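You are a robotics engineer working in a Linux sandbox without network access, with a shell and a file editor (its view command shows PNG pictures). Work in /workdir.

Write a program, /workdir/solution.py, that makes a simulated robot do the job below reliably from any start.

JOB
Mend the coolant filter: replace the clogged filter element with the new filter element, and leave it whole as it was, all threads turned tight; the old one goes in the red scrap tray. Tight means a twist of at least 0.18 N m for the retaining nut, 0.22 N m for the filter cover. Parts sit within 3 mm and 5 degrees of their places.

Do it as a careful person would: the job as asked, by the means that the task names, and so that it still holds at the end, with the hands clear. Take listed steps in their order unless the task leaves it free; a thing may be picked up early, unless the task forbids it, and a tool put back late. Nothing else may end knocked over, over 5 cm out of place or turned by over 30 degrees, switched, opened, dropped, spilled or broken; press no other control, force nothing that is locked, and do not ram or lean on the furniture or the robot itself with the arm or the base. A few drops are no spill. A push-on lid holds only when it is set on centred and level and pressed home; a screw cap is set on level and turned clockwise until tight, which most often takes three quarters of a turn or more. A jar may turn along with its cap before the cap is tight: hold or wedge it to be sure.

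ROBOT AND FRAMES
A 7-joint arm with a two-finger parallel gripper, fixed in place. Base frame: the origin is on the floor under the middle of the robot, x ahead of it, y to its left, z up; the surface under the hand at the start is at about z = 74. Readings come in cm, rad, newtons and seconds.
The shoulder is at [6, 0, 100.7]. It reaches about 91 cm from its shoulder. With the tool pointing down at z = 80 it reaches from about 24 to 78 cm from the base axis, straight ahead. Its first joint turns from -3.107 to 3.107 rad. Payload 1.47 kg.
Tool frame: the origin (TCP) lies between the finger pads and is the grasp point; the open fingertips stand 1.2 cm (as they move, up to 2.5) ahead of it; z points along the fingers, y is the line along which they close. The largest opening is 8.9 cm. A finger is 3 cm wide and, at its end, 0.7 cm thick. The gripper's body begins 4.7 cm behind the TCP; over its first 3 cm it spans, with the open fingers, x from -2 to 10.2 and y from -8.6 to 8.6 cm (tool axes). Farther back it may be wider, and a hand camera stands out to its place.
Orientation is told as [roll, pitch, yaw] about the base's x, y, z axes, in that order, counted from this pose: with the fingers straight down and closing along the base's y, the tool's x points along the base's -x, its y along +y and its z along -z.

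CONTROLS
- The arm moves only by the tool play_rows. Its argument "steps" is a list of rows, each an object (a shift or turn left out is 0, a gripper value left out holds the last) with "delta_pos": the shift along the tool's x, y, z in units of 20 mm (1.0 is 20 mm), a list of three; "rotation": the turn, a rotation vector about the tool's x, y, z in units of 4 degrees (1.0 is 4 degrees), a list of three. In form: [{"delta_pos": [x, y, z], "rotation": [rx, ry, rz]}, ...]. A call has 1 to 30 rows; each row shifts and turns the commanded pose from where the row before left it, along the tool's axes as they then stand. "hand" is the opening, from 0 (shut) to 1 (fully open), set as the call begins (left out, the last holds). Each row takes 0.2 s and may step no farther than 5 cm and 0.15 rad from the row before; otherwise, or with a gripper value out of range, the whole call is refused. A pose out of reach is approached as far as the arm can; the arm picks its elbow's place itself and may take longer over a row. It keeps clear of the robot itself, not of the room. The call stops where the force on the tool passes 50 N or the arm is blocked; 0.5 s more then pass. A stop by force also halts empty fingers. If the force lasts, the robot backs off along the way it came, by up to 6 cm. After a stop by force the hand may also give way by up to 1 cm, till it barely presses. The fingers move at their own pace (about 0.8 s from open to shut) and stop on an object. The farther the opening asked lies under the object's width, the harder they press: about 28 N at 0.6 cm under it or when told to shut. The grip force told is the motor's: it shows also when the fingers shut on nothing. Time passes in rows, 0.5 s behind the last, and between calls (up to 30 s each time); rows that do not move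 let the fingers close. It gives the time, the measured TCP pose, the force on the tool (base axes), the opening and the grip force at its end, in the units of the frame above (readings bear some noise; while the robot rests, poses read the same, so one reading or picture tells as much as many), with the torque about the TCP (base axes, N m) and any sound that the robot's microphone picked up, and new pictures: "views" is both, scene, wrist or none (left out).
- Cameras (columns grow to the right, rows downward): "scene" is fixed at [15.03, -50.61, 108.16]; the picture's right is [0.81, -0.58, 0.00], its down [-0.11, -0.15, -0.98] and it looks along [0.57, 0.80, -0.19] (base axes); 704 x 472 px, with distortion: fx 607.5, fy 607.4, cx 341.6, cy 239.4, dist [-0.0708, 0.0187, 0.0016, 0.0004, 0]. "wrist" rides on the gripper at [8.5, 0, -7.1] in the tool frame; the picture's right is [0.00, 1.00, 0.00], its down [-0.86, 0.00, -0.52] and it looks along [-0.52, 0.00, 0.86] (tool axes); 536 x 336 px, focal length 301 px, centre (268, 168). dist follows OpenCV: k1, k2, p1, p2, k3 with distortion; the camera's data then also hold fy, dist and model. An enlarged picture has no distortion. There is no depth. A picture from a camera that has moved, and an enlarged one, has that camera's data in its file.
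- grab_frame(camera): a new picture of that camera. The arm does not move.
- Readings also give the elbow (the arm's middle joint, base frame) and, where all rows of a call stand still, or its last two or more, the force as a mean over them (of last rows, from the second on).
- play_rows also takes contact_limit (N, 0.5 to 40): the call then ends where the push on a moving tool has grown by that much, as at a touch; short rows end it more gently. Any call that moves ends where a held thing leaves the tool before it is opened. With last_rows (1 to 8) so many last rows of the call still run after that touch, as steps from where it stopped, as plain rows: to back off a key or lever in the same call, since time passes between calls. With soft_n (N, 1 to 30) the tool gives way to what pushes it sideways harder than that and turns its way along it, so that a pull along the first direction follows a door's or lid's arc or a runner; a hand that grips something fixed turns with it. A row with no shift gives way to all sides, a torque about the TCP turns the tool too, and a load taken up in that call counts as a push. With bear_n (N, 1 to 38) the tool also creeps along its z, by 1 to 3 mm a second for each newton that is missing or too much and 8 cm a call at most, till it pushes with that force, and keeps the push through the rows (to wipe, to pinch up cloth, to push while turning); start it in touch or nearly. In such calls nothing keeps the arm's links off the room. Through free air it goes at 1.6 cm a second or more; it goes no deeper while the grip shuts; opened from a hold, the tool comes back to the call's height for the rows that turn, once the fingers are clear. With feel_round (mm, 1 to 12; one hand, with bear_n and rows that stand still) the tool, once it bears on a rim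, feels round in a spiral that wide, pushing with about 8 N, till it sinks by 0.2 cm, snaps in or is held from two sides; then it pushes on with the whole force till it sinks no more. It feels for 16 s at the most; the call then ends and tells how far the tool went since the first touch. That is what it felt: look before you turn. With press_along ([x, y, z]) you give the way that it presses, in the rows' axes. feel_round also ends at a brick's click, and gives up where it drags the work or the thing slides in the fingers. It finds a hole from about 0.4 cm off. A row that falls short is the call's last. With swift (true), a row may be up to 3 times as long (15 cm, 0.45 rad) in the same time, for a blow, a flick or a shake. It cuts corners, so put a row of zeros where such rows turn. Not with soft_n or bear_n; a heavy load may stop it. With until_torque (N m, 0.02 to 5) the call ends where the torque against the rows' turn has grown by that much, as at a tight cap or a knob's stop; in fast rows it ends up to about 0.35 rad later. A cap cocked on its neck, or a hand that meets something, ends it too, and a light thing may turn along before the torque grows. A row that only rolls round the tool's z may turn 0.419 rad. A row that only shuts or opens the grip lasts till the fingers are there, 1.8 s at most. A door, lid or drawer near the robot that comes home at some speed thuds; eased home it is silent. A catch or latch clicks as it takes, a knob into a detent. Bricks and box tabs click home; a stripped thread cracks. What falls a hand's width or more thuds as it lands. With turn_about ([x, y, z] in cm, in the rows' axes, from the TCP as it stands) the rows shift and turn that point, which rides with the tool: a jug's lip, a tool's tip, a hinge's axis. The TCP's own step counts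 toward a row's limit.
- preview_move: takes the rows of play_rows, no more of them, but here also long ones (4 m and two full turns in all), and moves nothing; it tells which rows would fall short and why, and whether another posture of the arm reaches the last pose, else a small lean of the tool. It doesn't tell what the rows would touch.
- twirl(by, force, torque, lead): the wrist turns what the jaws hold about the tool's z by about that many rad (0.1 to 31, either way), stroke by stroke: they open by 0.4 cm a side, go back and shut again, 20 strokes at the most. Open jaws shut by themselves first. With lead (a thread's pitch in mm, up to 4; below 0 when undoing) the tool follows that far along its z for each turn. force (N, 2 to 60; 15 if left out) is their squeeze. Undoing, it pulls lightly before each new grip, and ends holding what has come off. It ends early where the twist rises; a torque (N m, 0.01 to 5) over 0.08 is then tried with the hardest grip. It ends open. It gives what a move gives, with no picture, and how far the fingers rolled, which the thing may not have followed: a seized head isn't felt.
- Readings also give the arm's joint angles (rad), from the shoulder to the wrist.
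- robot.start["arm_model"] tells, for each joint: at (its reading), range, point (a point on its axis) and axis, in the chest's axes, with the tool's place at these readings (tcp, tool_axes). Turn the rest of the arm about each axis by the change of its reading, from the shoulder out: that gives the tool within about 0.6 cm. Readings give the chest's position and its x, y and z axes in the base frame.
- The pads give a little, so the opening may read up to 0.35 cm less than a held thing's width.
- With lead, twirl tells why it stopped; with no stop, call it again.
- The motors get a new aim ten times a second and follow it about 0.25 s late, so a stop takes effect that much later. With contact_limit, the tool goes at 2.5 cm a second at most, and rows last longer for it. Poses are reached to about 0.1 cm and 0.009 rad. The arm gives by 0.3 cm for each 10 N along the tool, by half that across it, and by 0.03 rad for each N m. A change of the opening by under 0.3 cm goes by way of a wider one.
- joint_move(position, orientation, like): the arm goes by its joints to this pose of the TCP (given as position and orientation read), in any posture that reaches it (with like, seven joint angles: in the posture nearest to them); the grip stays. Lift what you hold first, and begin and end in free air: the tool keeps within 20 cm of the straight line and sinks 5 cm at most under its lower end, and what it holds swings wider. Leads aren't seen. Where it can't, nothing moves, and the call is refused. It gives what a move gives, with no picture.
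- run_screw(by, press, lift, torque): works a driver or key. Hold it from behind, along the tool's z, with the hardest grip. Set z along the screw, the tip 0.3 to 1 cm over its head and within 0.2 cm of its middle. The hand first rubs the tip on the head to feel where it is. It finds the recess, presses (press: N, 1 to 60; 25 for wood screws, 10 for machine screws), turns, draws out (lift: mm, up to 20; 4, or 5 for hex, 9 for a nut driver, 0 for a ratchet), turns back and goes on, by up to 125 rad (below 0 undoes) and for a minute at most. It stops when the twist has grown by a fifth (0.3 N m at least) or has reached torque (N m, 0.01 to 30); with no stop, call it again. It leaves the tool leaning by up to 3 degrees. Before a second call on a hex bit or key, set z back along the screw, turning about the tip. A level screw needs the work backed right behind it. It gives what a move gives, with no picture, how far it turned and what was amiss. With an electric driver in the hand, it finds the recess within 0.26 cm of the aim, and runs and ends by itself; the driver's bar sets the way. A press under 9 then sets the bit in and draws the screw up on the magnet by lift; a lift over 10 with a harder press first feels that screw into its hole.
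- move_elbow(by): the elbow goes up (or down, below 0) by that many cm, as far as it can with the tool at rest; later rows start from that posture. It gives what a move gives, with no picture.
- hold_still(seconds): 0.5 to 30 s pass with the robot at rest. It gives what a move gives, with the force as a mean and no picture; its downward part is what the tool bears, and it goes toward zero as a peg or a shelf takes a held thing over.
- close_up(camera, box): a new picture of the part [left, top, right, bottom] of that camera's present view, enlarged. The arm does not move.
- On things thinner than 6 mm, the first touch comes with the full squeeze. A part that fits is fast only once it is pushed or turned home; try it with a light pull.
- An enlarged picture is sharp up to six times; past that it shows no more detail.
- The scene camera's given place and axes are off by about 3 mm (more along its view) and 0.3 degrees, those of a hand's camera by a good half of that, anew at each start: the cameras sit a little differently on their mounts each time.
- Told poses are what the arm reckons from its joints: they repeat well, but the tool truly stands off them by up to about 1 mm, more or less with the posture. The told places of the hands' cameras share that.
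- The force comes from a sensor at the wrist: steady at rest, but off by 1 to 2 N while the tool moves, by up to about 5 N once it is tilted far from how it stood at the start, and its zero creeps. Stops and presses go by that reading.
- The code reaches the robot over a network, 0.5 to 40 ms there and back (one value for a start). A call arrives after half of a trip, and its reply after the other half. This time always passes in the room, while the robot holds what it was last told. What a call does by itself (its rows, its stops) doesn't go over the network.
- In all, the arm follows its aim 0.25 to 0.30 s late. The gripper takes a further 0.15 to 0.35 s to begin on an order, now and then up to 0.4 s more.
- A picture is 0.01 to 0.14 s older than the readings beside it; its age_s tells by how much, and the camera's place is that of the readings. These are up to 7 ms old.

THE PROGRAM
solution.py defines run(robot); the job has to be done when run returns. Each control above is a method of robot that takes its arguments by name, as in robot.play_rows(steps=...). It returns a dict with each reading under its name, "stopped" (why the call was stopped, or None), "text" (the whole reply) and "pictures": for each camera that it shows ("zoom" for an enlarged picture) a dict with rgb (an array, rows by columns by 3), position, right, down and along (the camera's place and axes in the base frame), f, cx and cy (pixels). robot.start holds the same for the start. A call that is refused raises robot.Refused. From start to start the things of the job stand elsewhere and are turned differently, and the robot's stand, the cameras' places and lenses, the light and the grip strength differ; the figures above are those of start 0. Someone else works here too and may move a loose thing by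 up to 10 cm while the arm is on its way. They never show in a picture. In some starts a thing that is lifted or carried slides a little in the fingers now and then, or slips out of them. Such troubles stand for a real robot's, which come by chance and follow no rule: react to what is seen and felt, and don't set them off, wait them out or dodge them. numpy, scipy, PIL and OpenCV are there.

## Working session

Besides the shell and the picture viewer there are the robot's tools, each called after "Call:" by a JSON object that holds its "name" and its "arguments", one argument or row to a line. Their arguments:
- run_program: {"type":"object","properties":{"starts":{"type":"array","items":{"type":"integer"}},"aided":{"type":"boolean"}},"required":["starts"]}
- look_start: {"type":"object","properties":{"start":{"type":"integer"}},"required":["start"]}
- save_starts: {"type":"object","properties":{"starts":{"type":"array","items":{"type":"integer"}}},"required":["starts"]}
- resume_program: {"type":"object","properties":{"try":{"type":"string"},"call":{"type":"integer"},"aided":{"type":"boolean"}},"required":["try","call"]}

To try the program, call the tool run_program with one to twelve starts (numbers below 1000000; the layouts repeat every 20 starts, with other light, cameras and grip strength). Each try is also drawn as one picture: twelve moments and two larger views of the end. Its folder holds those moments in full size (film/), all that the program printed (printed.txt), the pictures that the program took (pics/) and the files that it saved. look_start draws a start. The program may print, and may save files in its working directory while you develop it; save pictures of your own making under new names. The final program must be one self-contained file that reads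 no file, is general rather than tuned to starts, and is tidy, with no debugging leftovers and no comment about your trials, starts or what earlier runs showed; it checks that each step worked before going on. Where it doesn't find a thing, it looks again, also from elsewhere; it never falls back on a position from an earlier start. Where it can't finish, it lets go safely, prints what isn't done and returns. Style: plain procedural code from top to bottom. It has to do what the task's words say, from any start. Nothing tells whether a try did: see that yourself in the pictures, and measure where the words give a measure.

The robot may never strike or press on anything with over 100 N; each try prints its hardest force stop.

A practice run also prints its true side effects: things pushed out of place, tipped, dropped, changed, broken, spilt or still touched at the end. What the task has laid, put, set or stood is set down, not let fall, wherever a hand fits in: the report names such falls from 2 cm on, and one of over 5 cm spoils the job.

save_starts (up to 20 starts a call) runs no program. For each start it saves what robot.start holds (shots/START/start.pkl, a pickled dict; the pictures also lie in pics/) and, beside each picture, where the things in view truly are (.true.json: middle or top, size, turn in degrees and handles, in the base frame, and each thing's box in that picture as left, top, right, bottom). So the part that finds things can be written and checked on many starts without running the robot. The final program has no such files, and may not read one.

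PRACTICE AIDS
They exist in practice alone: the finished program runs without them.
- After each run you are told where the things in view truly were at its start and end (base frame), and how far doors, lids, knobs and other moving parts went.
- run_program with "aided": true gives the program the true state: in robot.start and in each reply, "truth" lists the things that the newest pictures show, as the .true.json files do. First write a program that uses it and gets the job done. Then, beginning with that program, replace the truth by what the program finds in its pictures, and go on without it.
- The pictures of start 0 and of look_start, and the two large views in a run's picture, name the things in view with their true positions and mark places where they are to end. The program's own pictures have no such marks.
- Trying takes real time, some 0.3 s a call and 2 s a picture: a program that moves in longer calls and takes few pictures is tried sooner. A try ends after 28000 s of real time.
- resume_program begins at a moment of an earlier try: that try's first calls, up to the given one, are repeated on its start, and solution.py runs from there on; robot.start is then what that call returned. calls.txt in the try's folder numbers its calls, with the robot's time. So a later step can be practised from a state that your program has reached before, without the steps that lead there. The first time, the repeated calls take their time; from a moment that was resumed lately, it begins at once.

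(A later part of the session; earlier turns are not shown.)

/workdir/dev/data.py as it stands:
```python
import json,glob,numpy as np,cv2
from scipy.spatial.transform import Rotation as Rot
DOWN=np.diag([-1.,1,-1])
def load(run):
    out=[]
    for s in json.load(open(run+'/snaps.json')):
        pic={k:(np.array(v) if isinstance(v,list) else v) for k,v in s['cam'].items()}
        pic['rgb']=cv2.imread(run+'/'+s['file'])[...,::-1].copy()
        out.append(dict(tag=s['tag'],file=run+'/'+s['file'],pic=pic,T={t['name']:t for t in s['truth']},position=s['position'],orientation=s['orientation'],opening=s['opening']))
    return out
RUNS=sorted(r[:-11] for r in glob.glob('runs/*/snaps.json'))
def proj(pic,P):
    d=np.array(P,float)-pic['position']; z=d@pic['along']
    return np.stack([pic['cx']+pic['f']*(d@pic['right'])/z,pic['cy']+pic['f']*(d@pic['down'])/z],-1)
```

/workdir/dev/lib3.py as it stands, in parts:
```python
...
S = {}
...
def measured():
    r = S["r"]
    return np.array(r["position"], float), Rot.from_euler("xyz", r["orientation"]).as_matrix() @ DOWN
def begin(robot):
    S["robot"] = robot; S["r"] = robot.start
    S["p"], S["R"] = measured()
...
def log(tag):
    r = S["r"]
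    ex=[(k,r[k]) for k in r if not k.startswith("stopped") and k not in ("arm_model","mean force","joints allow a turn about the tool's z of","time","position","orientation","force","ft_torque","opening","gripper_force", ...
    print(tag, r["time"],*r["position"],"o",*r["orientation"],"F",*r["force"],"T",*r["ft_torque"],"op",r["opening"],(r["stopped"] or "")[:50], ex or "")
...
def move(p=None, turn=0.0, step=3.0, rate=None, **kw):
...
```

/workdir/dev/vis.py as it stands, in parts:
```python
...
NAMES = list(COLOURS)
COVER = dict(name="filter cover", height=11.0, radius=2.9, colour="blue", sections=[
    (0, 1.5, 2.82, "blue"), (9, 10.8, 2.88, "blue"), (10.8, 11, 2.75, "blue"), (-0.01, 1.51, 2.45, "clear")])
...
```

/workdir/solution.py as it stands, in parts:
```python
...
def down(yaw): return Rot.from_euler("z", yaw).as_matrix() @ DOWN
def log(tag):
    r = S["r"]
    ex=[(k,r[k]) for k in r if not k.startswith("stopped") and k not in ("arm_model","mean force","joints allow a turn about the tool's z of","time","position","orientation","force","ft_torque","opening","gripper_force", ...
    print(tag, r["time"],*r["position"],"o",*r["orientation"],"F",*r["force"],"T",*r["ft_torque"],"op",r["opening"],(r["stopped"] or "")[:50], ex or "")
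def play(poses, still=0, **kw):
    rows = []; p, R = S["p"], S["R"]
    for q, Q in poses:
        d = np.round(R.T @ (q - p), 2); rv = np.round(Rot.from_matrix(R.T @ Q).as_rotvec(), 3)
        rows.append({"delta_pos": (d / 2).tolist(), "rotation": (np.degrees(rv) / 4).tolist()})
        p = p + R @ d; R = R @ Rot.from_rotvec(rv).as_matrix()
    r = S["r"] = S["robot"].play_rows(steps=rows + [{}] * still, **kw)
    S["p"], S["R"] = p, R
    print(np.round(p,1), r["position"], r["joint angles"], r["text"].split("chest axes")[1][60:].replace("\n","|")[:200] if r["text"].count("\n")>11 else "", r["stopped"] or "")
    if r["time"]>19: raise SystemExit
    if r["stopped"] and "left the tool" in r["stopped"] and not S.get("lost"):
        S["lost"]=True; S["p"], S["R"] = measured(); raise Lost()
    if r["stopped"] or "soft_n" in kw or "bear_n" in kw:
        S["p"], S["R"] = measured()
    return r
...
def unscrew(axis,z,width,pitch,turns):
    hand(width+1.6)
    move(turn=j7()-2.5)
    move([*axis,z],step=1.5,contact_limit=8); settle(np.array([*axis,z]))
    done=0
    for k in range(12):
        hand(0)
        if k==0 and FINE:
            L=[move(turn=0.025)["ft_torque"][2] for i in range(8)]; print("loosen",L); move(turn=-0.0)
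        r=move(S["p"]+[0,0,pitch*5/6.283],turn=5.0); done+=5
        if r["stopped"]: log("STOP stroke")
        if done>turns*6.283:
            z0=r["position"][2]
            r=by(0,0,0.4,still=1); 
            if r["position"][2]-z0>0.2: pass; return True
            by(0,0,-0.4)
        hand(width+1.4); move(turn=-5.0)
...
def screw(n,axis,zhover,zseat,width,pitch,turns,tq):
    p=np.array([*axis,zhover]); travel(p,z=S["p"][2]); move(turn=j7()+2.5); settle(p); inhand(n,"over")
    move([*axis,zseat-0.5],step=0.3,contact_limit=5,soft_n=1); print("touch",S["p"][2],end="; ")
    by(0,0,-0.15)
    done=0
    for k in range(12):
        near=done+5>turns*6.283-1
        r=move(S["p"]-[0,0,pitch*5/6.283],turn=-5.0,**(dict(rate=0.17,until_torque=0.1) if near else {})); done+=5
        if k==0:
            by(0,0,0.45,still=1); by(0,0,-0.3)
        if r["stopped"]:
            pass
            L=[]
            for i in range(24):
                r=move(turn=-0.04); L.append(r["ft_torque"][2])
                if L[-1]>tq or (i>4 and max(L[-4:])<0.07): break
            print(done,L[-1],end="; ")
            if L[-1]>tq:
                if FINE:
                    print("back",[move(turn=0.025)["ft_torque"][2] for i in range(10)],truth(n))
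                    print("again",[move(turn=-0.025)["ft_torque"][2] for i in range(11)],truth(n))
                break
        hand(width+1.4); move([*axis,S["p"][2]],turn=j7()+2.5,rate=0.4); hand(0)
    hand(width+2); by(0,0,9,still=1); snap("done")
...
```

```bash
cd /workdir && python - <<'EOF'
import sys,pickle; sys.path.insert(0,'dev')
from data import *
for r in RUNS[:-1]:
    T={}
    for s in load(r): T={**s['T'],**T}
    F=np.array(T['filter cover']['centre'][:2]); N=np.array(T['filter element']['centre'][:2]); Y=np.array(T['red scrap tray']['top'][:2])
    y=np.radians(T['leaflet']['yaw']); n=np.array([-np.sin(y),np.cos(y)]); u=np.array([np.cos(y),np.sin(y)]); c=np.array(T['leaflet']['centre'][:2])-9.65*n
    d=lambda p:round(np.hypot(p[0]-6,p[1]),1)
    print(r[9:],'F',d(F),'N',d(N),'NF',round(np.linalg.norm(N-F),1),'N-leaf',round((c-N)@n,1),round((N-c)@u,1),'tray',d(Y),end=' | ')
print()
for k in range(20):
    s=pickle.load(open(f'shots/{k}/start.pkl','rb')); print(k,s['position'],s['orientation'],s['chest position'],end=' ')
print([j['range'] for j in s['arm_model']['joints']] if 'joints' in s['arm_model'] else s['arm_model'])
EOF
cat dev/lib3.py > solution.py; cat >> solution.py <<'EOF'
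def run(robot):
    begin(robot); log("start"); print(S["r"]["joint angles"])
    r=robot.joint_move(position=[42,0,112],orientation=[0,0,np.pi-2.6],like=[0,0,0,1.8,0,1.3,2.6]); S["r"]=r; S["p"],S["R"]=measured()
    log("jm"); print(r["joint angles"],r["elbow"],r["joints allow a turn about the tool's z of"])
    for st in ([{"delta_pos":[0,0,15]}],[{"delta_pos":[0,0,15]},{"delta_pos":[-30,0,0]}],[{"rotation":[0,0,40]}]):
        r=robot.preview_move(steps=st); print({k:v for k,v in r.items() if k!='truth'})
    robot.play_rows(steps=[{}],views="wrist")
    for az in (-.7,.7):
        move([6+36*np.cos(az),36*np.sin(az),112],turn=az if az<0 else 1.4,still=1,views="wrist"); log("az"); print(S["r"]["joint angles"])
EOF
```

```text
start0 F 56.2 N 62.0 NF 12.3 N-leaf 13.4 14.5 tray 65.9 | start16 F 51.0 N 43.3 NF 11.7 N-leaf 16.7 -14.2 tray 59.1 | start1 F 51.2 N 41.8 NF 22.0 N-leaf 23.9 23.1 tray 61.6 | start2 F 52.0 N 61.3 NF 9.4 N-leaf 4.8 -5.2 tray 64.4 | start3 F 56.0 N 49.1 NF 11.5 N-leaf 23.1 18.3 tray 63.5 | start4 F 51.0 N 38.5 NF 14.1 N-leaf 29.1 16.3 tray 59.1 | start5 F 52.0 N 52.2 NF 10.8 N-leaf 22.9 13.9 tray 55.0 | start6 F 56.0 N 47.4 NF 20.6 N-leaf 22.6 0.9 tray 63.5 | start7 F 51.0 N 51.8 NF 28.6 N-leaf 29.6 19.1 tray 59.1 | start8 F 57.8 N 51.2 NF 25.1 N-leaf 29.0 20.6 tray 65.4 | start10 F 62.7 N 71.1 NF 9.3 N-leaf 10.4 -3.0 tray 69.3 | start11 F 51.2 N 49.6 NF 25.3 N-leaf 24.4 26.7 tray 61.6 | start12 F 52.0 N 59.1 NF 9.9 N-leaf 13.5 11.5 tray 64.4 | start13 F 63.0 N 48.2 NF 17.0 N-leaf 29.9 1.3 tray 67.5 | start14 F 56.0 N 56.0 NF 12.9 N-leaf 20.1 5.4 tray 63.5 | start15 F 56.2 N 60.4 NF 21.7 N-leaf 14.5 34.1 tray 61.5 | start17 F 56.0 N 43.9 NF 17.4 N-leaf 30.9 -5.8 tray 63.5 | start18 F 51.2 N 45.4 NF 19.6 N-leaf 26.5 8.1 tray 61.6 | start19 F 56.2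 N 66.2 NF 10.3 N-leaf 4.5 -7.6 tray 61.5 | start20 F 56.2 N 62.0 NF 12.3 N-leaf 13.4 14.5 tray 65.9 | start25 F 52.0 N 52.2 NF 10.8 N-leaf 22.9 13.9 tray 55.0 | start9 F 51.0 N 61.2 NF 16.0 N-leaf 5.5 25.0 tray 59.1 | 
0 [46.61, -11.08, 104.96] [0.0, 0.0, 0.0] [0.0, -0.02, 100.71] 1 [44.1, 20.23, 110.69] [0.0, 0.0, 0.002] [-0.0, 0.0, 100.7] 2 [39.79, -5.13, 110.25] [0.002, 0.0, 0.0] [0.02, 0.03, 100.71] 3 [38.96, -2.73, 106.13] [0.0, 0.0, 0.0] [-0.02, -0.02, 100.71] 4 [41.61, -7.45, 112.45] [0.0, 0.0, 0.002] [0.01, -0.0, 100.69] 5 [37.21, 1.32, 110.47] [0.0, 0.0, 0.002] [-0.01, 0.0, 100.7] 6 [47.15, -9.2, 108.48] [-0.002, -0.002, 0.002] [-0.0, -0.01, 100.71] 7 [41.82, -21.29, 111.57] [0.0, 0.0, 0.0] [0.01, -0.01, 100.7] 8 [39.19, 0.02, 109.12] [0.002, -0.004, -0.002] [-0.01, -0.01, 100.72] 9 [41.83, 31.74, 115.37] [0.0, 0.0, 0.0] [-0.01, -0.01, 100.72] 10 [39.18, 0.04, 111.04] [0.0, 0.002, 0.0] [0.0, -0.01, 100.7] 11 [41.23, -21.05, 108.84] [0.0, 0.0, 0.0] [-0.0, -0.0, 100.71] 12 [32.47, 32.92, 114.9] [0.0, 0.0, 0.002] [-0.0, 0.0, 100.69] 13 [35.19, 5.29, 113.84] [0.0, 0.002, 0.0] [-0.0, -0.01, 100.71] 14 [39.61, 23.92, 108.18] [-0.002, 0.0, 0.004] [0.0, -0.01, 100.69] 15 [34.09, 31.29, 115.44] [0.0, -0.002, 0.002] [-0.01, 0.0, 100.69] 16 [40.99, -6.26, 105.17] [-0.002, 0.0, 0.001] [-0.0, 0.0, 100.7] 17 [37.94, 9.71, 115.14] [0.0, 0.0, 0.002] [0.0, 0.01, 100.7] 18 [36.82, 13.3, 107.62] [0.0, 0.0, 0.0] [0.0, -0.02, 100.69] 19 [38.98, 30.46, 115.59] [0.0, 0.0, 0.002] [0.02, 0.0, 100.71] {'at': [0.74072, -0.05428, 0.00436, 1.55788, -0.00035, 1.63834, -2.39756], 'range': [[-3.05433, 3.05433], [-2.02458, 2.05949], [-3.05433, 3.05433], [-0.05236, 3.15905], [-3.05433, 3.05433], [-1.65806, 3.10669], [-3.05433, 3.05433]], 'point': [[6.0, 0.0, 0.0], [6.0, 0.0, 0.0], [4.83, -1.07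, 29.26], [8.68, 2.48, 29.54], [33.41, 25.31, 39.57], [33.41, 25.31, 39.57], [39.0, 30.45, 29.87]], 'axis': [[0.0, 0.0, 1.0], [-0.6749, 0.7379, 0.0], [-0.04, -0.0366, 0.9985], [-0.6781, 0.7349, -0.0002], [0.7333, 0.6766, 0.0671], [-0.6781, 0.7349, -0.0006], [0.0002, -0.0007, -1.0]], 'slides': [False, False, False, False, False, False, False], 'tcp': [39.0, 30.44, 14.89], 'tool_axes': [[-1.0, -0.0011, -0.0002], [-0.0011, 1.0, -0.0007], [0.0002, -0.0007, -1.0]]}
```

Call:
{"name": "run_program", "arguments": {
  "starts": [10,8],
  "aided": true
}}

```text
start 10: the program crashed; ended at 6 s after 1 calls; force stops 0; side effects: none; picture: runs/017_start10/film.png
truly, at the start (base frame, cm): filter element middle [59.9, 46.3, 77.6], turned 161.0 degrees; retaining nut middle [50.9, 43.8, 86.1], turned -45.0 degrees; filter cover middle [50.9, 43.8, 83.5], turned -45.0 degrees; clogged filter element middle [50.9, 43.8, 81.6], turned -45.0 degrees; red scrap tray top [31.8, 64.3, 74.4], turned -45.0 degrees
truly, at the end (base frame, cm): filter element middle [59.9, 46.3, 77.6], turned 161.0 degrees; retaining nut middle [50.9, 43.8, 86.1], turned -45.0 degrees; filter cover middle [50.9, 43.8, 83.5], turned -45.0 degrees; clogged filter element middle [50.9, 43.8, 81.6], turned -45.0 degrees; red scrap tray top [31.8, 64.3, 74.4], turned -45.0 degrees
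start 0.0 39.18 0.04 111.04 o 0.0 0.002 0.0 F 0.0 0.0 0.0 T 0.0 0.0 0.0 op 8.87  
[1.417, -0.939, -0.784, 2.026, -0.63, 1.827, -2.44]
jm 6.3 41.99 -0.04 111.99 o 0.002 -0.003 0.543 F -0.1 0.0 0.2 T 0.0 -0.02 0.0 op 8.87  
Traceback (most recent call last):
  File "solution.py", line 57, in run
    log("jm"); print(r["joint angles"],r["elbow"],r["joints allow a turn about the tool's z of"])
                                                  ~^^^^^^^^^^^^^^^^^^^^^^^^^^^^^^^^^^^^^^^^^^^^^
KeyError: "joints allow a turn about the tool's z of"

start 8: the program crashed; ended at 6 s after 1 calls; force stops 0; side effects: none; picture: runs/017_start8/film.png
truly, at the start (base frame, cm): filter element middle [23.5, -48.1, 77.6], turned 158.0 degrees; retaining nut middle [47.4, -40.3, 86.1], turned -135.0 degrees; filter cover middle [47.4, -40.3, 83.5], turned -135.0 degrees; clogged filter element middle [47.4, -40.3, 81.6], turned -135.0 degrees; red scrap tray top [67.9, -21.2, 74.4], turned -135.0 degrees
truly, at the end (base frame, cm): filter element middle [23.5, -48.1, 77.6], turned 158.0 degrees; retaining nut middle [47.4, -40.3, 86.1], turned -135.0 degrees; filter cover middle [47.4, -40.3, 83.5], turned -135.0 degrees; clogged filter element middle [47.4, -40.3, 81.6], turned -135.0 degrees; red scrap tray top [67.9, -21.2, 74.4], turned -135.0 degrees
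start 0.0 39.19 0.02 109.12 o 0.002 -0.004 -0.002 F 0.0 0.0 0.0 T 0.0 0.0 0.0 op 8.88  
[1.422, -0.986, -0.801, 2.089, -0.663, 1.799, -2.414]
jm 6.3 42.02 0.04 112.02 o -0.002 0.0 0.543 F -0.1 -0.1 0.3 T 0.02 -0.02 0.01 op 8.88  
Traceback (most recent call last):
  File "solution.py", line 57, in run
    log("jm"); print(r["joint angles"],r["elbow"],r["joints allow a turn about the tool's z of"])
                                                  ~^^^^^^^^^^^^^^^^^^^^^^^^^^^^^^^^^^^^^^^^^^^^^
KeyError: "joints allow a turn about the tool's z of"
```

```bash
cd /workdir && sed -i "s/,r\[\"joints allow a turn about the tool's z of\"\])/)/" solution.py && tail -9 solution.py | head -4
```

```text
def run(robot):
    begin(robot); log("start"); print(S["r"]["joint angles"])
    r=robot.joint_move(position=[42,0,112],orientation=[0,0,np.pi-2.6],like=[0,0,0,1.8,0,1.3,2.6]); S["r"]=r; S["p"],S["R"]=measured()
    log("jm"); print(r["joint angles"],r["elbow"])
```

Call:
{"name": "run_program", "arguments": {
  "starts": [10],
  "aided": true
}}

```text
start 10: the program ran to its end; ended at 14 s after 7 calls; force stops 0; side effects: none; picture: runs/018_start10/film.png
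truly, at the start (base frame, cm): filter element middle [59.9, 46.3, 77.6], turned 161.0 degrees; retaining nut middle [50.9, 43.8, 86.1], turned -45.0 degrees; filter cover middle [50.9, 43.8, 83.5], turned -45.0 degrees; clogged filter element middle [50.9, 43.8, 81.6], turned -45.0 degrees; red scrap tray top [31.8, 64.3, 74.4], turned -45.0 degrees
truly, at the end (base frame, cm): filter element middle [59.9, 46.3, 77.6], turned 161.0 degrees; retaining nut middle [50.9, 43.8, 86.1], turned -45.0 degrees; filter cover middle [50.9, 43.8, 83.5], turned -45.0 degrees; clogged filter element middle [50.9, 43.8, 81.6], turned -45.0 degrees; red scrap tray top [31.8, 64.3, 74.4], turned -45.0 degrees
start 0.0 39.18 0.04 111.04 o 0.0 0.002 0.0 F 0.0 0.0 0.0 T 0.0 0.0 0.0 op 8.87  
[1.417, -0.939, -0.784, 2.026, -0.63, 1.827, -2.44]
jm 6.3 41.99 -0.04 111.99 o 0.002 -0.003 0.543 F -0.1 0.0 0.2 T 0.0 -0.02 0.0 op 8.87  
[-0.271, -0.393, 0.204, 1.979, 0.082, 1.546, 2.515] [0.0, 2.79, 129.71]
{'stopped': None, 'text': 'every row is in reach', 'every row is in reach': '', 'pictures': {}}
{'stopped': None, 'text': 'would fall short: row 2 (row 2: the arm is stretched; short by 21.1 cm and 0.0 rad; no clear posture reaches the last pose from here)', 'would fall short': 'row 2 (row 2: the arm is stretched; short by 21.1 cm and 0.0 rad; no clear posture reaches the last pose from here)', 'pictures': {}}
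{'stopped': None, 'text': "would fall short: row 1 (row 1: the arm would meet the robot's body; short by 0.0 cm and 1.03 rad; another posture of the arm reaches the last pose)", 'would fall short': "row 1 (row 1: the arm would meet the robot's body; short by 0.0 cm and 1.03 rad; another posture of the arm reaches the last pose)", 'pictures': {}}
az 9.7 33.51 -23.17 112.08 o 0.0 -0.004 -0.159 F 0.0 0.1 0.1 T -0.03 0.0 -0.01 op 8.87  
[-0.583, -0.387, -0.091, 1.979, -0.031, 1.545, 2.634]
az 13.7 33.63 23.26 111.92 o 0.002 0.0 1.239 F -0.1 -0.1 0.2 T 0.01 -0.02 0.0 op 8.87  
[-0.037, -0.464, 0.545, 1.97, 0.236, 1.578, 2.361]
```

```bash
cd /workdir && cat > dev/main.py <<'EOF'
"""Replaces the clogged element of the coolant filter.

All things are found with the hand's camera, by matching the outlines of their known shapes.
Lengths are in cm, angles in rad, forces in N and twists in N m.
"""
import cv2
import numpy as np
from scipy.spatial.transform import Rotation

# ---------------------------------------------------------------- the things

# Ranges of log brightness, log red/green and log blue/green, all counted from the bench's grey.
COLOURS = {
    "blue": ((-9, 9), (-9, -0.15), (0.15, 9)),
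    "white": ((-0.1, 9), (-0.06, 0.1), (-0.16, 0.06)),
    "pleat": ((-1.0, 0.3), (0.0, 0.1), (-0.18, -0.07)),
    "dark": ((-9, -0.9), (-0.2, 0.5), (-0.9, 0.2)),
    "brown": ((-1.5, 0.3), (0.09, 0.25), (-0.36, -0.18)),
    "dirt": ((-9, -0.9), (0.11, 0.4), (-0.45, -0.15)),
    "brass": ((-1.7, 9), (0.05, 0.4), (-9, -0.4)),
    "red": ((-9, 9), (0.5, 9), (-0.35, 0.3)),
    "black": ((-9, -0.4), (-0.1, 0.12), (-0.15, 0.1)),
    "paper": ((0.2, 9), (-0.06, 0.12), (-0.16, 0.06)),
    "bench": ((-0.35, 0.25), (-0.04, 0.04), (-0.04, 0.04)),
    "clear": ((-9, 9), (-9, 9), (-9, 9)),
}
COLOUR_NAMES = list(COLOURS)

# Loose parts are stacks of cylinders (from, to, radius, colour).
# grip: the TCP's height over the top; aslant: the part's middle in the tool frame in a slanting grip;
# seat: the height of its foot over the bench when fitted; thread: how far it screws down.
COVER = dict(name="filter cover", colour="blue", height=11.0, radius=2.9, grip=-1.1, aslant=(-3.6, 0, 3.1),
             seat=4.0, pitch=0.2, thread=0.6, twist=0.33,
             sections=[(0, 1.5, 2.82, "blue"), (9, 10.8, 2.88, "blue"), (10.8, 11, 2.75, "blue"),
                       (-0.01, 1.51, 2.45, "clear")])
NUT = dict(name="retaining nut", colour="brass", height=1.8, radius=1.35, grip=1.2, aslant=(-0.2, 0, 2.3),
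           seat=11.2, pitch=0.125, thread=0.75, twist=0.33,
           sections=[(0, 0.28, 1.43, "brass"), (0.28, 1.8, 1.31, "brass"), (0.05, 1.75, 0.37, "dark")])
NEW = dict(name="new element", colour="pleat", height=7.2, radius=2.0, grip=-0.8, aslant=(0, 0, 1.5), seat=4.0,
           sections=[(0, 0.5, 1.97, "white"), (0.5, 6.7, 1.94, "pleat"), (6.7, 7.2, 1.97, "white"),
                     (0.15, 7.05, 0.76, "dark")])
OLD = dict(NEW, name="clogged element", colour="dirt",
           sections=[(0, 0.5, 1.97, "brown"), (0.5, 6.7, 1.94, "dirt"), (6.7, 7.2, 1.97, "brown"),
                     (0.15, 7.05, 0.76, "dark")])
PARTS = (COVER, NUT, NEW, OLD)

# Flat things are lines of corners, at a height over the bench.
PLATE = dict(name="filter", colour="black", height=0.6,
             corners=[(7.5, -5, 0), (7.5, 5, 0), (-7.5, 5, 0), (-7.5, -5, 0), (7.5, -5, 0)])
TRAY = dict(name="scrap tray", colour="red", height=3.5,
            corners=[(8.3, -6.3, 0), (8.3, 6.3, 0), (-8.3, 6.3, 0), (-8.3, -6.3, 0), (8.3, -6.3, 0)])
LEAFLET = dict(name="leaflet", colour="paper", height=0.1,
               corners=[(-21, 8, 11.4), (-21, 0, 0), (21, 0, 0), (21, 8, 11.4)])

ROUGH_BENCH = 74.0      # measured more closely on the filter
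STUD_TOP = 12.7         # over the bench
CEILING = 30.0          # over the bench; the fingers clear everything from here on
FOUND, SURE = 0.28, 0.45    # outline scores
STROKE = 5.0            # of the wrist, between two grips on a thread
CAMERA_LOW, CAMERA_HIGH = np.radians(35), np.radians(-55)   # tool tilts, a quarter turn apart

UP = np.array([0.0, 0.0, 1.0])
FLAT = np.array([1.0, 1.0, 0.0])
LEVEL = np.eye(3)[:2]

state = {}      # the robot, its last reading and commanded pose, what it holds, the camera's errors
places = {}     # name -> (middle, axis) of each thing whose place is known


class Mishap(Exception):
    """A step did not go as it should."""


def unit(vectors):
    return vectors / (np.linalg.norm(vectors, axis=-1, keepdims=True) + 1e-12)


def level(angle):
    return np.array([np.cos(angle), np.sin(angle), 0.0])


def bearing(vector):
    return np.arctan2(vector[1], vector[0])


def wrap(angle):
    return (angle + np.pi) % (2 * np.pi) - np.pi


def frame_along(axis):
    return np.array([axis, np.cross(UP, axis), UP])


def above(point, height):
    """The point at this height over the bench."""
    return point * FLAT + UP * (state["bench"] + height)


def on_post(height):
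    return above(state["post"], height)


def seated(part):
    return on_post(part["seat"] + part["height"] / 2), UP


def is_on_post(centre):
    return np.linalg.norm((centre - state["post"]) * FLAT) < 1.5


# ---------------------------------------------------------------- pictures

def look():
    """A picture from the hand's camera, as colours counted from the bench's and a map of edge directions."""
    view = dict(state["robot"].grab_frame(camera="wrist")["pictures"]["wrist"])
    axes = np.array([view["right"], view["down"], view["along"]], float)
    view["position"] = np.array(view["position"], float) + state["camera"][:3] @ axes
    view["axes"] = Rotation.from_rotvec(state["camera"][3:] @ axes).apply(axes)
    light = np.log(cv2.GaussianBlur(view["rgb"].astype(np.float32), (0, 0), 0.8) + 8)
    light -= state.setdefault("cast", np.median(light[:len(light) // 2].reshape(-1, 3), axis=0))
    tone = np.dstack([light.mean(2), light[..., 0] - light[..., 1], light[..., 2] - light[..., 1]])
    grey = (np.hypot(tone[..., 1], tone[..., 2]) < 0.08) & (np.abs(tone[..., 0] + 0.1) < 0.4)
    tone[..., 0] -= np.median(tone[..., 0][grey]) if grey.any() else 0
    dx, dy = (cv2.Sobel(tone, cv2.CV_32F, *way) * np.float32([1, 2, 2]) / 8 for way in ((1, 0), (0, 1)))
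    doubled = np.dstack([(dx * dx - dy * dy).sum(2), (2 * dx * dy).sum(2)])
    peak = cv2.dilate(np.linalg.norm(doubled, axis=2), np.ones((5, 5), np.uint8))
    view.update(tone=tone, colours={}, edges={0: doubled / (peak + 0.0005)[..., None]})
    return view


def colour(view, name):
    """How well each pixel has this colour, from 0 to 1."""
    if name not in view["colours"]:
        low, high = np.float32(COLOURS[name]).T
        off = np.maximum(low - view["tone"], view["tone"] - high) / np.float32([0.3, 0.07, 0.07])
        likeness = np.clip(1 - off, 0, 1).prod(2)
        if name == "brass":
            glare = (view["tone"][..., 0] > 0.55) | (view["rgb"].max(2) > 245)
            likeness = np.maximum(likeness, 0.7 * glare)
        view["colours"][name] = likeness.astype(np.float32)
    return view["colours"][name]


def project(view, points):
    seen = (points - view["position"]) @ view["axes"].T
    return seen[..., :2] / np.maximum(seen[..., 2:], 0.1) * view["f"] + (view["cx"], view["cy"])


def on_plane(view, pixels, z):
    rays = view["axes"][2] + (pixels - (view["cx"], view["cy"])) / view["f"] @ view["axes"][:2]
    return view["position"] + rays * (z - view["position"][2]) / np.minimum(rays[..., 2:], -0.05)


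def sample(image, pixels):
    return cv2.remap(image, pixels.astype(np.float32), None, cv2.INTER_LINEAR)


# ---------------------------------------------------------------- outlines

def colours_hit(part, eye, rays):
    """The colour that each ray meets first on the part (-1: none), in the part's own frame."""
    nearest, found = np.full(len(rays), np.inf), np.full(len(rays), -1)
    a, b = (rays[:, :2] ** 2).sum(1) + 1e-9, rays[:, :2] @ eye[:2]
    for z0, z1, radius, name in part["sections"]:
        square = b * b - a * (eye[:2] @ eye[:2] - radius ** 2)
        root = np.sqrt(np.maximum(square, 0))
        ends = (np.array([[z0], [z1]]) - eye[2]) / (rays[:, 2] + 1e-9)
        enter = np.maximum(ends.min(0), (-b - root) / a)
        leave = np.minimum(ends.max(0), (root - b) / a)
        sunk = 0.5 if name == "dark" else 0     # a bore shows through its chamfer
        hit = (square > 0) & (enter < leave) & (enter - sunk < nearest)
        nearest[hit], found[hit] = enter[hit], COLOUR_NAMES.index(name)
    return found


def outline(view, thing, centre, axis):
    """The thing's visible edges: points (from its middle), steps along them and the colours on both sides."""
    points, steps = [], []
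    if "corners" in thing:
        corners = np.array(thing["corners"]) @ frame_along(axis)
        for a, b in zip(corners, corners[1:]):
            points += list(np.linspace(a, b, 22)[1:-1])
            steps += [(b - a) / 21] * 20
        return np.array(points), np.array(steps), np.tile([COLOUR_NAMES.index(thing["colour"]), -1], (len(points), 1))
    sight = view["position"] - centre
    across = sight - (sight @ axis) * axis + 1e-6
    frame = np.array([unit(across), np.cross(axis, unit(across)), axis])
    eye = frame @ sight + UP * thing["height"] / 2
    for z0, z1, radius, name in thing["sections"]:
        angles, gap = np.linspace(0, 2 * np.pi, 12 + 2 * int(7 * radius), endpoint=False, retstep=True)
        rim = radius * np.stack([np.cos(angles), np.sin(angles), 0 * angles], 1)
        points += [rim + UP * z0, rim + UP * z1]
        steps += [np.cross(UP, rim) * gap * (2 if name == "dark" else 1)] * 2
        count = int(np.ceil((z1 - z0) / 0.4))
        line = np.outer(z0 + (z1 - z0) * (np.arange(count) + 0.5) / count, UP)
        flank = np.arccos(min(1, radius / eye[0]))
        points += [line + radius * level(flank), line + radius * level(-flank)]
        steps += [np.tile(UP * (z1 - z0) / count, (count, 1))] * 2
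    points, steps = np.concatenate(points), np.concatenate(steps)
    normals = unit(np.cross(steps, points - eye))
    probe = 2.5 * np.linalg.norm(sight) / view["f"]
    rays = np.concatenate([points + side * normals - eye for side in (0.015, -0.015, probe, -probe)])
    seen = colours_hit(thing, eye, unit(rays)).reshape(4, -1).T
    keep = (seen[:, 0] != seen[:, 1]) & (seen[:, 2] != seen[:, 3]) & (seen[:, :2] != COLOUR_NAMES.index("clear")).all(1)
    return (points[keep] - UP * thing["height"] / 2) @ frame, steps[keep] @ frame, seen[keep, 2:]


def match(view, points, steps, sides, blur):
    """For each row of outline points, the share that lies on edges of the right direction and colours."""
    if blur not in view["edges"]:
        view["edges"][blur] = cv2.GaussianBlur(view["edges"][0], (0, 0), blur) * float(np.hypot(1, blur / 1.1))
    pixels = project(view, points).astype(np.float32)
    middle = points.mean(0)
    ways = project(view, middle + steps / 2) - project(view, middle - steps / 2)
    lengths = np.linalg.norm(ways, axis=1)
    normals = np.float32(unit(ways)[:, ::-1] * (1, -1))
    edges = sample(view["edges"][blur], pixels)
    scores = edges[..., 0] * (normals[:, 0] ** 2 - normals[:, 1] ** 2) + edges[..., 1] * 2 * normals.prod(1)
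    scores = np.minimum(scores, 1)
    for side, sign in ((0, 1), (1, -1)):
        for index in set(sides[:, side]) - {-1}:
            chosen = sides[:, side] == index
            beside = pixels[:, chosen] + sign * (2.5 + 0.2 * blur) * normals[chosen]
            scores[:, chosen] *= 0.1 + 0.9 * sample(colour(view, COLOUR_NAMES[index]), beside)
    return scores @ lengths / (lengths.sum() + 1e-9)


def refine(view, thing, centre, axis, shifts, turns=(), spread=1.0):
    """The best (score, middle, axis) nearby. The thing may move along the shifts and turn about the turns."""
    random = np.random.default_rng(0)
    shifts, turns = np.reshape(shifts, (-1, 3)), np.reshape(turns, (-1, 3))
    freedoms = len(shifts) + len(turns)
    pixel = np.linalg.norm(centre - view["position"]) / view["f"]
    while spread > 0.3 * pixel:
        points, steps, sides = outline(view, thing, centre, axis)
        draws = random.uniform(-spread, spread, (300, freedoms))
        draws[0] = 0
        centres = centre + draws[:, :len(shifts)] @ shifts
        rotations = Rotation.from_rotvec(draws[:, len(shifts):] @ turns).as_matrix()
        blur = 3 if spread > 7 * pixel else 1.5 if spread > 2 * pixel else 0.7
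        best = match(view, centres[:, None] + points @ rotations.transpose(0, 2, 1), steps, sides, blur).argmax()
        centre, axis = centres[best], rotations[best] @ axis
        spread *= 0.6 if freedoms < 4 else 0.8
    points, steps, sides = outline(view, thing, centre, axis)
    return float(match(view, (centre + points)[None], steps, sides, 1.5)[0]), centre, axis


def best_of(fits):
    return max(fits, key=lambda fit: fit[0], default=(0.0, None, None))


def search(view, thing, stances):
    """The likeliest fits all over the picture, for stances given as (height over the bench, axis)."""
    rows, columns = view["rgb"].shape[:2]
    present = colour(view, thing["colour"])
    tile = np.mgrid[0:48:4, 0:48:4].reshape(2, -1).T
    guesses = []
    for top in range(0, rows, 48):
        for left in range(0, columns, 48):
            if present[max(0, top - 16):top + 64, max(0, left - 16):left + 64].sum() < 60:
                continue
            for height, axis in stances:
                centres = on_plane(view, tile + (left, top), state["bench"] + height)
                points, steps, sides = outline(view, thing, centres.mean(0), axis)
                scores = match(view, centres[:, None] + points, steps, sides, 3)
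                guesses.append((scores.max(), centres[scores.argmax()], axis))
    fits = []
    for _, centre, axis in sorted(guesses, key=lambda guess: -guess[0]):
        if len(fits) == 8:
            break
        if "corners" in thing or not is_hidden(view, thing, centre):
            fits.append(refine(view, thing, centre, axis, LEVEL, UP * (0.1 if "corners" in thing else 0.25), 0.8))
    return fits


# ---------------------------------------------------------------- what stands on the bench

def solids(skip):
    """The known things but one, as boxes: (middle, axes, half sizes, radius around their third axis)."""
    boxes = []
    if PLATE["name"] in places:
        axes = frame_along(places[PLATE["name"]][1])
        boxes += [(on_post(0), axes, (7.5, 5, 0.6), 0),         # plate
                  (on_post(0), axes, (4.7, 3.6, 4.0), 0),       # block
                  (on_post(0), axes, (8.2, 1.1, 3.4), 0),       # fittings
                  (on_post(0), axes, (0, 0, 5.2), 2.6),         # neck
                  (on_post(0), axes, (0, 0, STUD_TOP), 0.7)]    # post
    if TRAY["name"] in places:
        centre, axis = places[TRAY["name"]]
        axes = frame_along(axis)
        for side in (1, -1):
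            boxes += [(above(centre + side * 8.1 * axes[0], 0), axes, (0.3, 6.3, 3.5), 0),
                      (above(centre + side * 6.1 * axes[1], 0), axes, (8.3, 0.3, 3.5), 0)]
    if LEAFLET["name"] in places:
        centre, axis = places[LEAFLET["name"]]
        slope = unit(np.array([0, 8, 11.4]) @ frame_along(axis))
        face = np.cross(axis, slope)
        boxes.append((centre + 16 * slope - 4 * face, np.array([axis, slope, face]), (21.5, 16.5, 4.2), 0))
    for part in PARTS:
        if part is not skip and part["name"] in places:
            centre, axis = places[part["name"]]
            across = unit(np.cross(axis, (0.6, 0.7, 0.4)))
            axes = np.array([across, np.cross(axis, across), axis])
            boxes.append((centre, axes, (0, 0, part["height"] / 2), part["radius"]))
    return boxes


def distance(points, skip=None):
    """From each point to the nearest known thing; below zero inside of one."""
    nearest = np.full(points.shape[:-1], 99.0)
    for centre, axes, half, radius in solids(skip):
        out = np.abs((points - centre) @ axes.T) - half
        side = np.linalg.norm(np.maximum(out[..., :2], 0), axis=-1) + np.minimum(out[..., :2].max(-1), 0) - radius
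        outside = np.hypot(np.maximum(side, 0), np.maximum(out[..., 2], 0))
        nearest = np.minimum(nearest, outside + np.minimum(np.maximum(side, out[..., 2]), 0))
    return nearest


def is_hidden(view, part, centre):
    sight = centre + np.outer(np.arange(0, 36, 0.6), unit(view["position"] - centre))
    return distance(sight, part).min() < 0


def is_over(thing, point, margin=0.0):
    if thing["name"] not in places:
        return False
    centre, axis = places[thing["name"]]
    return np.all(np.abs(frame_along(axis)[:2] @ (point - centre)) < np.abs(thing["corners"][0][:2]) - margin)


def resting(part, point, axis):
    """The middle of a part that stands or lies at this point."""
    floor = 0.4 if is_over(TRAY, point) else 0.6 if is_over(PLATE, point) else 0
    return above(point, floor + (part["height"] / 2 if abs(axis[2]) > 0.7 else part["radius"]))


def map_bench(views):
    """Spots around the filter, each with the room to the nearest place not seen to be bare bench."""
    offsets = np.arange(-45.0, 46.0)
    grid = on_post(0) + np.stack(np.meshgrid(offsets, offsets, [0.0]), -1)[:, :, 0]
    bare = np.zeros(grid.shape[:2], bool)
    for view in views:
        rough = cv2.dilate(np.linalg.norm(view["edges"][0], axis=2), np.ones((7, 7), np.uint8))
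        bare |= sample(colour(view, "bench") * (rough < 0.6), project(view, grid)) > 0.5
    bare |= distance(grid) < 3
    room = cv2.distanceTransform(np.pad(cv2.medianBlur(np.uint8(bare), 3), 1), cv2.DIST_L2, 5)[1:-1, 1:-1]
    spots, room = grid[::2, ::2].reshape(-1, 3), room[::2, ::2].ravel()
    reach = np.linalg.norm((spots - state["shoulder"]) * FLAT, axis=1)
    keep = (room > 3) & (reach > 32) & (reach < 62) & (np.linalg.norm(spots - on_post(0), axis=1) < 30)
    if not keep.any():
        raise Mishap("no bare bench to put things on")
    state["spots"], state["room"] = spots[keep], room[keep]


def free_spot():
    """A bare spot near the filter with room for the hand on all sides."""
    spots = state["spots"]
    room = np.minimum(state["room"], np.minimum(distance(spots + UP), distance(spots + UP * 8) - 2))
    return spots[np.argmax(np.minimum(room, 10) - 0.2 * np.linalg.norm(spots - on_post(0), axis=1))]


# ---------------------------------------------------------------- the arm

def tool_axes(facing, tilt=0.0):
    """The tool's axes as columns. Its camera side faces this bearing; a tilt above zero lowers the camera."""
    x = level(facing) * np.cos(tilt) - UP * np.sin(tilt)
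    z = -level(facing) * np.sin(tilt) - UP * np.cos(tilt)
    return np.array([x, np.cross(z, x), z]).T


def measured():
    reading = state["reading"]
    axes = Rotation.from_euler("xyz", reading["orientation"]).as_matrix() @ tool_axes(np.pi)
    return np.array(reading["position"], float), axes


def heading():
    return np.arctan2(state["axes"][0, 1], -state["axes"][1, 1])


def wrist_at(facing, point):
    """The last joint's angle, were the tool to face this way at this point."""
    swing = wrap(bearing(point - state["shoulder"]) - bearing(state["position"] - state["shoulder"]))
    return wrap(state["reading"]["joint angles"][6] + swing - facing + heading())


def facing_for(wrist, point):
    return wrist_at(wrist, point)


def within_reach(point):
    """The point, or the nearest one at its height that the downward tool reaches."""
    out = point - state["shoulder"]
    farthest = 7.6 + np.sqrt(64.4 ** 2 - (out[2] + 24.7) ** 2)
    return state["shoulder"] + UP * out[2] + unit(out * FLAT) * np.clip(np.linalg.norm(out[:2]), 24, farthest)


def fingertips(opening):
    """How far they stand ahead of the TCP."""
    return 2.6 - 0.017 * opening ** 2


def gaps(points, axes, opening, skip=None):
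    """Distances from balls that fill the hand and its load to the known things, for each TCP point."""
    half = opening / 2
    balls = [(0, 0, z, 4.8) for z in (-11, -18, -26)]
    balls += [(x, y, -7, 2.3) for x in (0, 4, 8) for y in (-3, 0, 3)]
    for side in (1, -1):
        balls += [(x, side * (half + 0.4), fingertips(opening) - 0.6, 0.6) for x in (-0.9, 0, 0.9)]
        balls += [(x, side * (half + y), z, r) for x in (-0.6, 0.6) for y, z, r in ((0.7, 0, 0.9), (1.1, -2.2, 1.2))]
        balls.append((0, side * (half + 2.2), -5, 2))
    held = state["held"]
    if held:
        reach = (held["part"]["height"] - held["part"]["radius"]) / 2
        balls += [(*(held["centre"] + k * reach * held["axis"]), held["part"]["radius"]) for k in (-1, 0, 1)]
    balls = np.array(balls)
    return distance(points[..., None, :] + balls[:, :3] @ axes.T, skip) - balls[:, 3]


def crowding(points, axes, opening, skip=None):
    return (np.maximum(1.5 - gaps(points, axes, opening, skip), 0) ** 2).sum(-1)


def rows_to(poses):
    """Rows that lead through these poses, rounded as the robot rounds them, and the pose at their end."""
    rows, position, axes = [], state["position"], state["axes"]
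    for next_position, next_axes in poses:
        shift = np.round(axes.T @ (next_position - position), 2)
        turn = np.round(Rotation.from_matrix(axes.T @ next_axes).as_rotvec(), 3)
        rows.append({"delta_pos": (shift / 2).tolist(), "rotation": (np.degrees(turn) / 4).tolist()})
        position, axes = position + axes @ shift, axes @ Rotation.from_rotvec(turn).as_matrix()
    return rows, position, axes


def play(poses, **options):
    """Runs the poses and tells whether that was stopped early. Notices a slipped load and a blocked arm."""
    rows, position, axes = rows_to(poses)
    reading = state["reading"] = state["robot"].play_rows(steps=rows or [{}], **options)
    reached, reached_axes = measured()
    short = np.linalg.norm(reached - position) > 0.8 or Rotation.from_matrix(axes.T @ reached_axes).magnitude() > 0.1
    yielded = reading["stopped"] or "soft_n" in options or "bear_n" in options
    state["position"], state["axes"] = (reached, reached_axes) if yielded or short else (position, axes)
    held = state["held"]
    if held and (reading["opening"] < held["width"] - 0.9 or "left the tool" in (reading["stopped"] or "")):
        state["held"] = None
        raise Mishap(f"the {held['part']['name']} slipped out of the fingers")
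    guarded = {"contact_limit", "until_torque", "bear_n"} & set(options)
    if (short and not yielded) or (reading["stopped"] and not guarded):
        raise Mishap("the arm was held up")
    return bool(reading["stopped"])


def move(target=None, turn=0.0, tilt=None, step=3.0, rate=0.4, **options):
    """Goes straight to the target, turning about the vertical and tilting on the way."""
    start, facing, old_tilt = state["position"], heading(), state["tilt"]
    target = start if target is None else target
    tilt = old_tilt if tilt is None else tilt
    length = np.linalg.norm(target - start)
    askew = Rotation.from_matrix(state["axes"].T @ tool_axes(facing, old_tilt)).magnitude() > 0.002
    if tilt or old_tilt or length > 0.08 * abs(turn):
        rate = 0.13
    elif askew:
        play([(start, tool_axes(facing))])
    count = int(max(1, np.ceil(length / step), np.ceil(np.hypot(turn, tilt - old_tilt) / rate)))
    poses = [(start + (target - start) * k, tool_axes(facing + turn * k, old_tilt + (tilt - old_tilt) * k))
             for k in np.linspace(0, 1, count + 1)[1:]]
    if not tilt and not old_tilt:
        poses = [(within_reach(position), axes) for position, axes in poses]
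    try:
        return any(play(poses[first:first + 30], **options) for first in range(0, count, 30))
    finally:
        lean = np.arctan2(-state["axes"][2, 0], -state["axes"][2, 2])
        state["tilt"] = tilt if abs(lean - tilt) < 0.1 else lean


def rise(height, **options):
    return move(state["position"] + UP * height, **options)


def set_hand(opening):
    play([], hand=min(1.0, opening / 8.9))


def wind_wrist(angle):
    move(turn=state["reading"]["joint angles"][6] - angle)


def travel(target, facing):
    """Goes up as far as the things in the way ask for, turns, goes across and comes down to the target."""
    start, opening = state["position"], state["reading"]["opening"]
    roll = state["reading"]["joint angles"][6] - wrist_at(facing, target)
    swing = wrap(facing - heading() - roll)
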